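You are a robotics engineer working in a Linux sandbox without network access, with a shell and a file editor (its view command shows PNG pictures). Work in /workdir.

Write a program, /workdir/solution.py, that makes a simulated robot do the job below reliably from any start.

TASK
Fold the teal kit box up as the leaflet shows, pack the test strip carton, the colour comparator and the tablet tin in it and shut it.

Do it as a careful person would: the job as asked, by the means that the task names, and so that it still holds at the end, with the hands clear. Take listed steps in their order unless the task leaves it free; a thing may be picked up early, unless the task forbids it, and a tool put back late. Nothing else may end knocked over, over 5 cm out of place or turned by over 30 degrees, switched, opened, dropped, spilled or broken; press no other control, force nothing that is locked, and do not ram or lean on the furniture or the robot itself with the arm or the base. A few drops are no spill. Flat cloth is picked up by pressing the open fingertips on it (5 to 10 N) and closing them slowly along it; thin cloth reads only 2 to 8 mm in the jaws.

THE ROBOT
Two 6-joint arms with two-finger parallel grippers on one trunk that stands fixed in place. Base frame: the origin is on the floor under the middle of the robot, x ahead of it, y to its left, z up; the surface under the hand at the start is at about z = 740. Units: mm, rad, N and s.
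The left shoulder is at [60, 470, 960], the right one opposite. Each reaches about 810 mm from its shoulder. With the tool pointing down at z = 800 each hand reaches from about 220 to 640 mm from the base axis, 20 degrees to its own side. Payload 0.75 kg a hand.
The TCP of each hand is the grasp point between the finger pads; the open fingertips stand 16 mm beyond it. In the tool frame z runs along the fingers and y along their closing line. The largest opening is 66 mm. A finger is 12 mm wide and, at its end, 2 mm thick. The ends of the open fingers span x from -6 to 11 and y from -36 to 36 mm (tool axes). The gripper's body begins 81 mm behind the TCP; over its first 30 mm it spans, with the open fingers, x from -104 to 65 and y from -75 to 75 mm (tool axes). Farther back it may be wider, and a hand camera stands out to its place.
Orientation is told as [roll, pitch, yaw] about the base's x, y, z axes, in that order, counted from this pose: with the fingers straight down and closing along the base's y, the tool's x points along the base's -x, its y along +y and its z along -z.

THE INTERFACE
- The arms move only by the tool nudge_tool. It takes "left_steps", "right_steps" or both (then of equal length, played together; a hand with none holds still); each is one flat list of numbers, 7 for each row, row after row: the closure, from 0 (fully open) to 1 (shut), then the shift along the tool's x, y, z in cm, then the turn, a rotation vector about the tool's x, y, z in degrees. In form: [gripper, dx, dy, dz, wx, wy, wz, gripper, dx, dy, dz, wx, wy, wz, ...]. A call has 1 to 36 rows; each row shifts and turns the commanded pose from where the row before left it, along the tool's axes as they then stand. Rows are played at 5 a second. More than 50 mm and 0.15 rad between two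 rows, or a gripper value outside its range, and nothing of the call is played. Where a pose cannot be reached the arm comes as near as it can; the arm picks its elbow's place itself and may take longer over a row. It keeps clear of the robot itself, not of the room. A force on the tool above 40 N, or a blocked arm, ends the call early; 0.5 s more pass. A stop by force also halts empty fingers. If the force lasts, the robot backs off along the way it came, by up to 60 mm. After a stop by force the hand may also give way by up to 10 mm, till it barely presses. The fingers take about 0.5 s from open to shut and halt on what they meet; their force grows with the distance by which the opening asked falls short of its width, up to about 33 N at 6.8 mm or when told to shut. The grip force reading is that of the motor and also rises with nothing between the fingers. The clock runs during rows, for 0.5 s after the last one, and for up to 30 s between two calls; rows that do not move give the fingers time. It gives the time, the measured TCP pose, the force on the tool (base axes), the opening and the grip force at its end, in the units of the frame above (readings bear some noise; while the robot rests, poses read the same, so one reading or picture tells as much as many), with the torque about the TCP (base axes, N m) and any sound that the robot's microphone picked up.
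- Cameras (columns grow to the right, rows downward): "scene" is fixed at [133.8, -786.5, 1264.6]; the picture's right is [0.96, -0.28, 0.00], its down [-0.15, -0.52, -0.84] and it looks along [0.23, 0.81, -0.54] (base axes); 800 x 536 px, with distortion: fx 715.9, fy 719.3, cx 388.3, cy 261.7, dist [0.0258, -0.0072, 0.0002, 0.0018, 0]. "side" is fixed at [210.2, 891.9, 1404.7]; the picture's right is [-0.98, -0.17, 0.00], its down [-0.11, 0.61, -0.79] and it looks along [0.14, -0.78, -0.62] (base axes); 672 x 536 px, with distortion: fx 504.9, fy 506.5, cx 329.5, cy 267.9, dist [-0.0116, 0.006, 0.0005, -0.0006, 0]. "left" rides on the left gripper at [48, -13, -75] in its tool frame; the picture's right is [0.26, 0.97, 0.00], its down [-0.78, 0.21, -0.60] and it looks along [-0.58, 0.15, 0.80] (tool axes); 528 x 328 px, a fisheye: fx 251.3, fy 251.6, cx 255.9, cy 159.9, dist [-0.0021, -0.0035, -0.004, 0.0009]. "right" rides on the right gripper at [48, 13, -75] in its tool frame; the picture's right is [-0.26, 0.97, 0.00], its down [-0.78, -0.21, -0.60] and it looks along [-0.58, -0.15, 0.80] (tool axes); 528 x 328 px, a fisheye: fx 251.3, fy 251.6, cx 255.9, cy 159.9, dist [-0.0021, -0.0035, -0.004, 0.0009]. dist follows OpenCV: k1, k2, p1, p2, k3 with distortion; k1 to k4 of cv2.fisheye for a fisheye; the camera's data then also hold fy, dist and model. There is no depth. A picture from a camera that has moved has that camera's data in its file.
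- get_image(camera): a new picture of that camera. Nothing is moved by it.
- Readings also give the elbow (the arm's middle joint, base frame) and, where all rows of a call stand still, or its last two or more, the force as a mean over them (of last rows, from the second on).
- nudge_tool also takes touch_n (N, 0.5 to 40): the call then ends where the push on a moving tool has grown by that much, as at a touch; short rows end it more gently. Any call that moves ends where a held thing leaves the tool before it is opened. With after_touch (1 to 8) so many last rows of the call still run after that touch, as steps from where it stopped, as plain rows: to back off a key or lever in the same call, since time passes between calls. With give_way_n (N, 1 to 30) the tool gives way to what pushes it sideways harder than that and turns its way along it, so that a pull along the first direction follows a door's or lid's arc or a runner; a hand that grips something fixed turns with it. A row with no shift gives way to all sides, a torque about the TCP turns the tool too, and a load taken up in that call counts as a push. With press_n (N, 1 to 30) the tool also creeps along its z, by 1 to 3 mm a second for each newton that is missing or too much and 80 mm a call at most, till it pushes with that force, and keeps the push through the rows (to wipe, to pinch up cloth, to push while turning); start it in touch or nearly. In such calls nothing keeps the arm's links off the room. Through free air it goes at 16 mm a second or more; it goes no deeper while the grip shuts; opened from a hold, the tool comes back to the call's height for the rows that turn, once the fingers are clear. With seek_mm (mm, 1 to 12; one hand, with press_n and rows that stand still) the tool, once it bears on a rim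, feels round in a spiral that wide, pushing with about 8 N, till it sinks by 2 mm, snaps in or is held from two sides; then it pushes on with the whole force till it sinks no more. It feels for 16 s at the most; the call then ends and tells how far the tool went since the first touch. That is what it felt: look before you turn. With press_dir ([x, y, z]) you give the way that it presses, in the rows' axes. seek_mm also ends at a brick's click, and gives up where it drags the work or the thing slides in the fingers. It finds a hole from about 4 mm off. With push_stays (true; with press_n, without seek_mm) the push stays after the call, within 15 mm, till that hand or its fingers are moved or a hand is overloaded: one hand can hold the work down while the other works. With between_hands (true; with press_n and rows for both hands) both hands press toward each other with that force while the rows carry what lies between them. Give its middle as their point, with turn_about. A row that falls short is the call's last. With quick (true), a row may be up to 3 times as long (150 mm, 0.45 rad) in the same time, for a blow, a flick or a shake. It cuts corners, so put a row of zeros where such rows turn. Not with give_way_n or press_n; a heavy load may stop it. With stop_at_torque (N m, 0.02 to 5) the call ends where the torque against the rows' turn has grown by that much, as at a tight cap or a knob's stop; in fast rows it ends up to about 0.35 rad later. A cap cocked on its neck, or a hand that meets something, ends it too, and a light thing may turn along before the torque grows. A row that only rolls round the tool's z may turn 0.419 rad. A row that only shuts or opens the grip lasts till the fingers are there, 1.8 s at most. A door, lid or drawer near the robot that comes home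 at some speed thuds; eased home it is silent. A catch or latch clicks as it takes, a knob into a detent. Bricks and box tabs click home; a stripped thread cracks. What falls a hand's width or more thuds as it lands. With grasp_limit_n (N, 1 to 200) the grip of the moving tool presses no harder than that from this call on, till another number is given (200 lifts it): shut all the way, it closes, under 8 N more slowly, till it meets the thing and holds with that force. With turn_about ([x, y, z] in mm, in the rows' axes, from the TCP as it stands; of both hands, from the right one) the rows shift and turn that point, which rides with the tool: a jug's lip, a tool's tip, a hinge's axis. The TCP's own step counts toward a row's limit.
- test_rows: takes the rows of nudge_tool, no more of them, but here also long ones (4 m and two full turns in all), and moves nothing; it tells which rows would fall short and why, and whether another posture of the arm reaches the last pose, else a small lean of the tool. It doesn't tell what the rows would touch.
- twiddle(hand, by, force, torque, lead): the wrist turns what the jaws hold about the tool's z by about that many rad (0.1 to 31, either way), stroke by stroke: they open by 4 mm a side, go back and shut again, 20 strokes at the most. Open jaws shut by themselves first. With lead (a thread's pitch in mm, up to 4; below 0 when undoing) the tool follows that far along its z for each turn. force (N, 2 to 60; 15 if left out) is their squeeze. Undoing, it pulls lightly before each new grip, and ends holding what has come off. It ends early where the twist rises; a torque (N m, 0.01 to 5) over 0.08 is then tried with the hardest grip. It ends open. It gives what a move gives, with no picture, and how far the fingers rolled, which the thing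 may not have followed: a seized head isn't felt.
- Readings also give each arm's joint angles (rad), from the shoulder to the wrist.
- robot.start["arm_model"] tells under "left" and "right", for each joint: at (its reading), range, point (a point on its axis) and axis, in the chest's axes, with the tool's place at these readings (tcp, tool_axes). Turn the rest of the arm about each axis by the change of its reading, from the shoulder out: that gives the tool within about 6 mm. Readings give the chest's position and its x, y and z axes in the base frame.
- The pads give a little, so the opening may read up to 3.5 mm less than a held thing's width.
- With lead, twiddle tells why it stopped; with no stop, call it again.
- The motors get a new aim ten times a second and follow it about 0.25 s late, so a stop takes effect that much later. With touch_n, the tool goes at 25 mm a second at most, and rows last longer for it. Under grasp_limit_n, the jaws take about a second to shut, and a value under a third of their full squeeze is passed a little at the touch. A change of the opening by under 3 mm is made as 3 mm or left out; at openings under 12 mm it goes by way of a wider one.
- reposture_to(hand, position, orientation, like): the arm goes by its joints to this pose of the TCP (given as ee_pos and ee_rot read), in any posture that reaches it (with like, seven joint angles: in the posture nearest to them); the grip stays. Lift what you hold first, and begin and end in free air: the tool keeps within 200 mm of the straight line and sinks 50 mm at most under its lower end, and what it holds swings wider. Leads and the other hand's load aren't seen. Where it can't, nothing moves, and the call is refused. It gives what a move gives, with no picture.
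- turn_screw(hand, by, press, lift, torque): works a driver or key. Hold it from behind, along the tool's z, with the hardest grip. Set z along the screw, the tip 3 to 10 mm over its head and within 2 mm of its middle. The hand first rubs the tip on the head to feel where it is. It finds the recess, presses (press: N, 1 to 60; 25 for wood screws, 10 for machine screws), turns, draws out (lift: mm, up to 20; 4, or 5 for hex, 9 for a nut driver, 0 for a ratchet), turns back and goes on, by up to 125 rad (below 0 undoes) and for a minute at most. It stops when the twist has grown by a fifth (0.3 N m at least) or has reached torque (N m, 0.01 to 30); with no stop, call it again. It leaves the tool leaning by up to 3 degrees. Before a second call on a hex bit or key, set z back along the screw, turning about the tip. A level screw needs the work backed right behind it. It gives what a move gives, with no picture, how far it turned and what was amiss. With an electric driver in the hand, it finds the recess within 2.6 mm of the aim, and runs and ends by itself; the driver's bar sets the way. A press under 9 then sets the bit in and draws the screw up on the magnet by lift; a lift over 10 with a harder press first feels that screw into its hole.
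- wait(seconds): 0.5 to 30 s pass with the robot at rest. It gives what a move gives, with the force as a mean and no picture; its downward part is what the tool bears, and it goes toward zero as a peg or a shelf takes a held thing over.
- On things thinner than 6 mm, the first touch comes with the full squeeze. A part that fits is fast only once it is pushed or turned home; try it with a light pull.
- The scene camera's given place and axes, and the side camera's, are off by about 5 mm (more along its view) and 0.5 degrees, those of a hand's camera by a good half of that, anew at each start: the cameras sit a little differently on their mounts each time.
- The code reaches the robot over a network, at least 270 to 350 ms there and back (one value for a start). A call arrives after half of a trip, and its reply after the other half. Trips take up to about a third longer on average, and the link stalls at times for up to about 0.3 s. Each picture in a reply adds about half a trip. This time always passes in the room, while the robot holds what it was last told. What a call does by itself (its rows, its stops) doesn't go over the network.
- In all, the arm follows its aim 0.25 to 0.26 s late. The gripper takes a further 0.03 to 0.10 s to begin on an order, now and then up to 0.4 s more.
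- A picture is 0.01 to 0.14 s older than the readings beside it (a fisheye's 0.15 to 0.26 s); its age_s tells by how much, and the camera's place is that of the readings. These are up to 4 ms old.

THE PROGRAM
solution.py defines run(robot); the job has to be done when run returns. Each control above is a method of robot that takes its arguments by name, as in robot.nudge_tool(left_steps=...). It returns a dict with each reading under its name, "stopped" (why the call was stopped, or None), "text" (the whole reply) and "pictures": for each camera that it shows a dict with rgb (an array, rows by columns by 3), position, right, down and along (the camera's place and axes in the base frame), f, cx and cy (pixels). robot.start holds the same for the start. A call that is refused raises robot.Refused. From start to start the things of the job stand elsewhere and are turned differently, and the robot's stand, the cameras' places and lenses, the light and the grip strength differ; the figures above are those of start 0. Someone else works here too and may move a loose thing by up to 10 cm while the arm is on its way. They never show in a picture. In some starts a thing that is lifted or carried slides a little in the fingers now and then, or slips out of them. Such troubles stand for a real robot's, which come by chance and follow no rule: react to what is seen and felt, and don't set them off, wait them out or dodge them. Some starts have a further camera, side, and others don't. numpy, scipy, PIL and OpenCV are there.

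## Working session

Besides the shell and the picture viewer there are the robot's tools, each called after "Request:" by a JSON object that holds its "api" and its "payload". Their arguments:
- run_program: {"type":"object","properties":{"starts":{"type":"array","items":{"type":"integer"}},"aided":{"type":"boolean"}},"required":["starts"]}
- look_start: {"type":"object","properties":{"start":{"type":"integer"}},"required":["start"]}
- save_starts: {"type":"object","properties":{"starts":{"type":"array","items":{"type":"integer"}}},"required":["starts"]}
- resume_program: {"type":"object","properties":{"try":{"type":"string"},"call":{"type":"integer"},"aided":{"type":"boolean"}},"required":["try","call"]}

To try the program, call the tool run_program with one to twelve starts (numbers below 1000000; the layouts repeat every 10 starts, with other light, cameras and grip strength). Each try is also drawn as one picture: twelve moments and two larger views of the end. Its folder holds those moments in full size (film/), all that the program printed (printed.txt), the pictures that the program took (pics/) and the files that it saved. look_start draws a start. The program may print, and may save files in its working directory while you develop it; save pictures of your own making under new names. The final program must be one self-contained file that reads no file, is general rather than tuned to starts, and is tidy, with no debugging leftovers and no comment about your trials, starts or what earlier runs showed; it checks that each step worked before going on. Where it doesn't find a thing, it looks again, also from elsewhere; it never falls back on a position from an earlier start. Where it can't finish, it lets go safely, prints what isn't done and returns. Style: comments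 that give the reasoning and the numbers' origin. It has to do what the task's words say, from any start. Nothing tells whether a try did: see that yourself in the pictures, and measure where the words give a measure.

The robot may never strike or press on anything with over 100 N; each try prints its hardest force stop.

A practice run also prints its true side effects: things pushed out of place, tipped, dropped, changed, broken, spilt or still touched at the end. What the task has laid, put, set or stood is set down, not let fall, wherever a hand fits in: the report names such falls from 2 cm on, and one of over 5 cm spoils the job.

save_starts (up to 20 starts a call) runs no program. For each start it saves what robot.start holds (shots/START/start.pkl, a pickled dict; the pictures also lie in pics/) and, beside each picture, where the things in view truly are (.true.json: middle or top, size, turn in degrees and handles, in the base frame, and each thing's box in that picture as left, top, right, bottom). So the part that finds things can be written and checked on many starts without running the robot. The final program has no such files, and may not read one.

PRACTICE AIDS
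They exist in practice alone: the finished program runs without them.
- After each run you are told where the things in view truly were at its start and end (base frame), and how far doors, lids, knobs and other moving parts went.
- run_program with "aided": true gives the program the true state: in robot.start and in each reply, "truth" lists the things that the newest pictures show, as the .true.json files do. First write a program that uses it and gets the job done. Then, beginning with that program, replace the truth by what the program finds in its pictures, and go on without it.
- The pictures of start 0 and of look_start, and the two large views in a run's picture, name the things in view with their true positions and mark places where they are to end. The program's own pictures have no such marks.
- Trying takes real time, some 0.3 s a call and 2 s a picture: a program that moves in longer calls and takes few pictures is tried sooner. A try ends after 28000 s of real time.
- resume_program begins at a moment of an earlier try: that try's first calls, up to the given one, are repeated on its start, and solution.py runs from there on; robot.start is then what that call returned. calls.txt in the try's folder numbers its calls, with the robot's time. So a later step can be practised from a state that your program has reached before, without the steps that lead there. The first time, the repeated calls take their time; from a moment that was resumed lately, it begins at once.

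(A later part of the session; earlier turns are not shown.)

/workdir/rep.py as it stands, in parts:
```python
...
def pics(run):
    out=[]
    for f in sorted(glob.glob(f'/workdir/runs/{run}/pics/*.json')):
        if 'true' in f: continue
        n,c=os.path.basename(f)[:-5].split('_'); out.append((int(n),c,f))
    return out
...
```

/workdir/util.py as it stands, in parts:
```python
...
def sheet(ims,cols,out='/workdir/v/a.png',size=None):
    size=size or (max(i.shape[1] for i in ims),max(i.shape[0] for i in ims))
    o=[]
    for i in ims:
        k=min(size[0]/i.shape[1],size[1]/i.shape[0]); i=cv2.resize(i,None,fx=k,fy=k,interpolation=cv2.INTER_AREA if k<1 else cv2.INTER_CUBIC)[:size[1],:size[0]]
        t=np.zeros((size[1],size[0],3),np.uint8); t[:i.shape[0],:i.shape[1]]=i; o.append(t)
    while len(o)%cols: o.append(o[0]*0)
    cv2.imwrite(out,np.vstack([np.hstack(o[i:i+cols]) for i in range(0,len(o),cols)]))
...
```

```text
truly, at the start (base frame, mm): teal kit box middle [429.0, -91.0, 741.0], turned -1.0 degrees; test strip carton middle [409.0, -470.0, 750.0], turned -64.0 degrees; teal kit box inside top [429.0, -89.0, 743.0], turned -1.0 degrees; colour comparator middle [606.0, 281.0, 751.0], turned 107.0 degrees; tablet tin middle [365.0, -339.0, 750.0], turned 180.0 degrees; teal kit box left lid wing middle [317.0, 126.0, 741.0], turned to 0.0 degrees (shut 90.0, open 0.0); teal kit box left back ear middle [304.0, 20.0, 741.0], turned to 0.0 degrees (shut 90.0, open 0.0); teal kit box lid middle [434.0, 121.0, 741.0], turned to 0.0 degrees (shut 90.0, open 0.0); teal kit box back wall middle [432.0, 18.0, 741.0], turned to -0.0 degrees (shut 90.0, open 0.0); teal kit box inner wall middle [426.0, -258.0, 741.0], turned to -0.0 degrees (shut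 90.0, open 0.0); teal kit box wall top middle [426.0, -229.0, 741.0], turned to -0.0 degrees (shut 90.0, open 0.0); teal kit box lid flap middle [436.0, 219.0, 741.0], turned to 0.0 degrees (shut 90.0, open 0.0); teal kit box left side middle [301.0, -88.0, 741.0], turned to 0.0 degrees (shut 90.0, open 0.0); teal kit box front wall middle [427.0, -199.0, 741.0], turned to -0.0 degrees (shut 90.0, open 0.0); teal kit box right front ear middle [555.0, -201.0, 741.0], turned to -0.0 degrees (shut 90.0, open 0.0); teal kit box right lid wing middle [552.0, 121.0, 741.0], turned to 0.0 degrees (shut 90.0, open 0.0)
truly, at the end (base frame, mm): teal kit box middle [367.0, -5.0, 741.0], turned -7.0 degrees; test strip carton middle [400.0, -33.0, 753.0], turned -7.0 degrees; teal kit box inside top [367.0, -4.0, 743.0], turned -7.0 degrees; colour comparator middle [406.0, 23.0, 754.0], turned 173.0 degrees; tablet tin middle [317.0, 2.0, 753.0], turned -178.0 degrees; teal kit box wall top middle [358.0, -83.0, 795.0], turned to 89.7 degrees (shut 90.0, open 0.0); teal kit box lid flap middle [359.0, -76.0, 773.0], turned to 86.5 degrees (shut 90.0, open 0.0); teal kit box front wall middle [358.0, -87.0, 768.0], turned to 89.5 degrees (shut 90.0, open 0.0); teal kit box inner wall middle [359.0, -80.0, 768.0], turned to 90.8 degrees (shut 90.0, open 0.0); teal kit box right front ear middle [430.0, -91.0, 768.0], turned to 89.6 degrees (shut 90.0, open 0.0); teal kit box left front ear middle [286.0, -75.0, 768.0], turned to 89.6 degrees (shut 90.0, open 0.0); teal kit box lid middle [368.0, 2.0, 795.0], turned to 92.0 degrees (shut 90.0, open 0.0); teal kit box right lid wing middle [465.0, -13.0, 775.0], turned to 87.9 degrees (shut 90.0, open 0.0); teal kit box right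 side middle [468.0, -17.0, 768.0], turned to 89.3 degrees (shut 90.0, open 0.0); teal kit box left lid wing middle [271.0, 9.0, 775.0], turned to 87.9 degrees (shut 90.0, open 0.0); teal kit box left side middle [266.0, 6.0, 768.0], turned to 89.3 degrees (shut 90.0, open 0.0)
truly, parts that move: teal kit box left lid wing turns from 90 (shut) to 0 (open) degrees: 0 at the start, 0 to 147.8 on the way, 87.9 at the end; teal kit box left back ear turns from 90 (shut) to 0 (open) degrees: 0 at the start, -2.8 to 144.8 on the way, 89.4 at the end; teal kit box lid turns from 90 (shut) to 0 (open) degrees: 0 at the start, -8.1 to 92 on the way, 92 at the end; teal kit box back wall turns from 90 (shut) to 0 (open) degrees: -0 at the start, -0.1 to 90.5 on the way, 87.6 at the end; teal kit box inner wall turns from 90 (shut) to 0 (open) degrees: -0 at the start, -0 to 109.3 on the way, 90.8 at the end; teal kit box wall top turns from 90 (shut) to 0 (open) degrees: -0 at the start, -0 to 102.6 on the way, 89.7 at the end; teal kit box lid flap turns from 90 (shut) to 0 (open) degrees: 0 at the start, -23.4 to 114.2 on the way, 86.5 at the end; teal kit box left side turns from 90 (shut) to 0 (open) degrees: 0 at the start, 0 to 135.9 on the way, 89.3 at the end

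start 89: the program ran to its end; ended at 1765 s after 675 calls; force stops 0; side effects: none; picture: runs/081_start89/film.png
truly, at the start (base frame, mm): teal kit box middle [438.0, -37.0, 741.0], turned -8.0 degrees; test strip carton middle [481.0, -373.0, 750.0], turned 58.0 degrees; teal kit box inside top [439.0, -35.0, 743.0], turned -8.0 degrees; colour comparator middle [329.0, 403.0, 751.0], turned -85.0 degrees; tablet tin middle [360.0, -394.0, 750.0], turned -110.0 degrees; teal kit box inner wall middle [417.0, -203.0, 741.0], turned to -0.0 degrees (shut 90.0, open 0.0); teal kit box wall top middle [420.0, -174.0, 741.0], turned to -0.0 degrees (shut 90.0, open 0.0); teal kit box left back ear middle [326.0, 86.0, 741.0], turned to 0.0 degrees (shut 90.0, open 0.0); teal kit box front wall middle [424.0, -145.0, 741.0], turned to -0.0 degrees (shut 90.0, open 0.0); teal kit box left side middle [311.0, -20.0, 741.0], turned to 0.0 degrees (shut 90.0, open 0.0); teal kit box back wall middle [453.0, 70.0, 741.0], turned to -0.0 degrees (shut 90.0, open 0.0); teal kit box left lid wing middle [350.0, 191.0, 741.0], turned to 0.0 degrees (shut 90.0, open 0.0); teal kit box left front ear middle [297.0, -127.0, 741.0], turned to -0.0 degrees (shut 90.0, open 0.0); teal kit box right front ear middle [551.0, -161.0, 741.0], turned to -0.0 degrees (shut 90.0, open 0.0); teal kit box lid middle [466.0, 172.0, 741.0], turned to 0.0 degrees (shut 90.0, open 0.0); teal kit box lid flap middle [479.0, 270.0, 741.0], turned to 0.0 degrees (shut 90.0, open 0.0)
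truly, at the end (base frame, mm): teal kit box middle [367.0, -3.0, 741.0], turned -6.0 degrees; test strip carton middle [406.0, -34.0, 753.0], turned -6.0 degrees; teal kit box inside top [367.0, -1.0, 743.0], turned -6.0 degrees; colour comparator middle [406.0, 26.0, 754.0], turned -6.0 degrees; tablet tin middle [316.0, 2.0, 753.0], turned -102.0 degrees; teal kit box wall top middle [358.0, -81.0, 795.0], turned to 89.7 degrees (shut 90.0, open 0.0); teal kit box front wall middle [358.0, -84.0, 768.0], turned to 89.5 degrees (shut 90.0, open 0.0); teal kit box lid flap middle [359.0, -73.0, 771.0], turned to 85.7 degrees (shut 90.0, open 0.0); teal kit box inner wall middle [358.0, -77.0, 768.0], turned to 90.8 degrees (shut 90.0, open 0.0); teal kit box right front ear middle [430.0, -88.0, 768.0], turned to 89.6 degrees (shut 90.0, open 0.0); teal kit box lid middle [367.0, 5.0, 794.0], turned to 92.7 degrees (shut 90.0, open 0.0); teal kit box left front ear middle [286.0, -73.0, 768.0], turned to 89.6 degrees (shut 90.0, open 0.0); teal kit box right lid wing middle [464.0, -9.0, 774.0], turned to 88.3 degrees (shut 90.0, open 0.0); teal kit box right side middle [468.0, -14.0, 768.0], turned to 89.4 degrees (shut 90.0, open 0.0); teal kit box left lid wing middle [270.0, 12.0, 774.0], turned to 88.7 degrees (shut 90.0, open 0.0); teal kit box left side middle [265.0, 9.0, 768.0], turned to 89.4 degrees (shut 90.0, open 0.0)
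truly, parts that move: teal kit box inner wall turns from 90 (shut) to 0 (open) degrees: -0 at the start, -0 to 109.1 on the way, 90.8 at the end; teal kit box wall top turns from 90 (shut) to 0 (open) degrees: -0 at the start, -0 to 104.2 on the way, 89.7 at the end; teal kit box left back ear turns from 90 (shut) to 0 (open) degrees: 0 at the start, -1.7 to 145.3 on the way, 89.5 at the end; teal kit box front wall turns from 90 (shut) to 0 (open) degrees: -0 at the start, -0 to 90 on the way, 89.5 at the end; teal kit box left side turns from 90 (shut) to 0 (open) degrees: 0 at the start, 0 to 135.2 on the way, 89.4 at the end; teal kit box back wall turns from 90 (shut) to 0 (open) degrees: -0 at the start, -0.7 to 90.5 on the way, 87.6 at the end; teal kit box left lid wing turns from 90 (shut) to 0 (open) degrees: 0 at the start, -0.3 to 150.1 on the way, 88.7 at the end; teal kit box left front ear turns from 90 (shut) to 0 (open) degrees: -0 at the start, -1.7 to 149.6 on the way, 89.6 at the end
```

```bash
cd /workdir; for s in 80 81 82 83 84 85 86 87 88 89; do echo -n "$s:[$(cat runs/081_start$s/printed.txt)] "; done; echo; python3 - <<'E'
from rep import *
import util
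ims=[]
for s in (80,86,87):
    run=f'081_start{s}'; P=pics(run)
    # look_inside: the last two successive pictures of the right hand alone
    i=max(k for k in range(len(P)-2) if P[k][1]==P[k+1][1]=='right' and P[k+2][1]=='scene' and P[k+1][0]-P[k][0]==2)
    last=[p for p in P if p[1]=='scene'][-1]
    for f in (P[i][2],P[i+1][2],last[2]):
        im=cv2.resize(cv2.imread(f[:-4]+'png'),(528,328)); cv2.putText(im,f'{s} {os.path.basename(f)[:-5]}',(5,20),0,.6,(0,255,255),2); ims.append(im)
util.sheet(ims,3)
E
```

```text
80:[] 81:[] 82:[] 83:[] 84:[] 85:[] 86:[] 87:[] 88:[] 89:[] 
```

View /workdir/v/a.png

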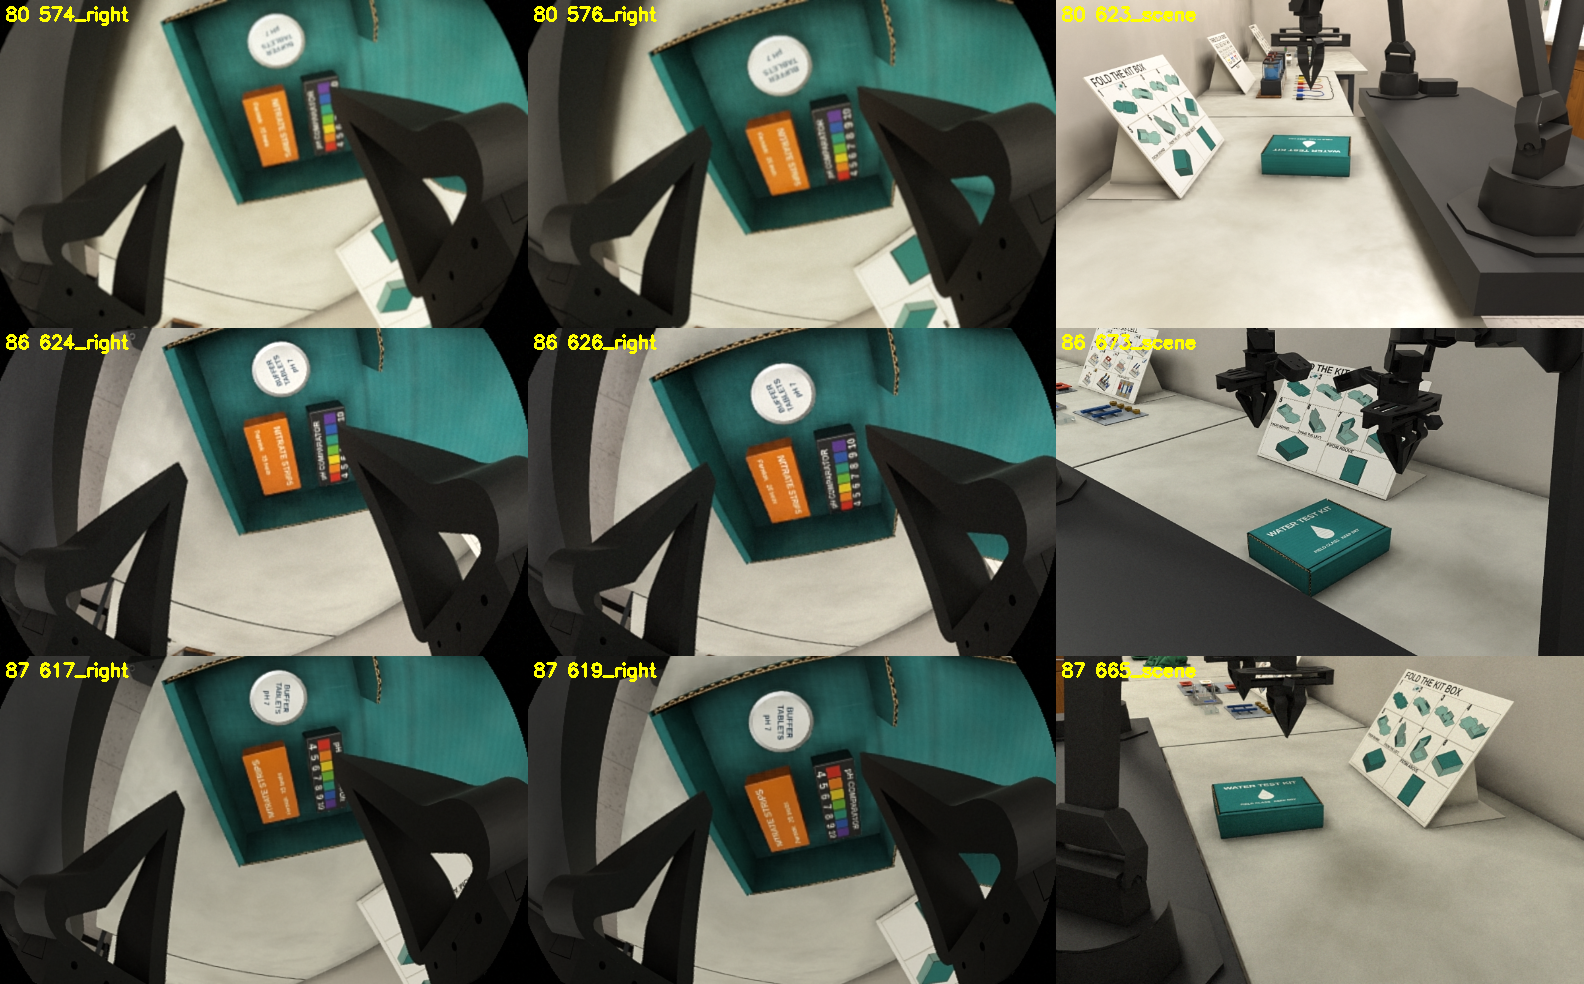

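```bash
cd /workdir; md5sum solution.py runs/081_start89/solution.py runs/077_start70/solution.py; grep -nE '^(import|from) ' solution.py; grep -nE 'open\(|pickle|truth|print\(|imwrite|sys\.|TODO|start [0-9]|debug' solution.py; grep -niE '\b(trial|earlier run|practice|runs showed)\b' solution.py; python3 -m pyflakes solution.py 2>&1 | head -5; wc -l solution.py
```

```text
dab671f94b6b933248350dc5d8e0ffe2  solution.py
dab671f94b6b933248350dc5d8e0ffe2  runs/081_start89/solution.py
dab671f94b6b933248350dc5d8e0ffe2  runs/077_start70/solution.py
10:import contextlib
11:import copy
12:import itertools
13:import re
15:import cv2
16:import numpy as np
17:from scipy.spatial.transform import Rotation
1358:def footprint(name, pose):
1504:        corners = footprint(name, pose)
1522:        outline = self.in_box_frame(footprint(name, self.items[name]))[:, :2]
1527:        outline = self.in_box_frame(footprint(name, self.items[name]))[:, :2]
1673:        outline = self.in_box_frame(footprint(name, pose))[:, :2]
1722:            print(f"Not done: {', '.join(what for what, _ in stages[done:])} ({trouble}).")
python3.13: No module named pyflakes
1723 solution.py
```

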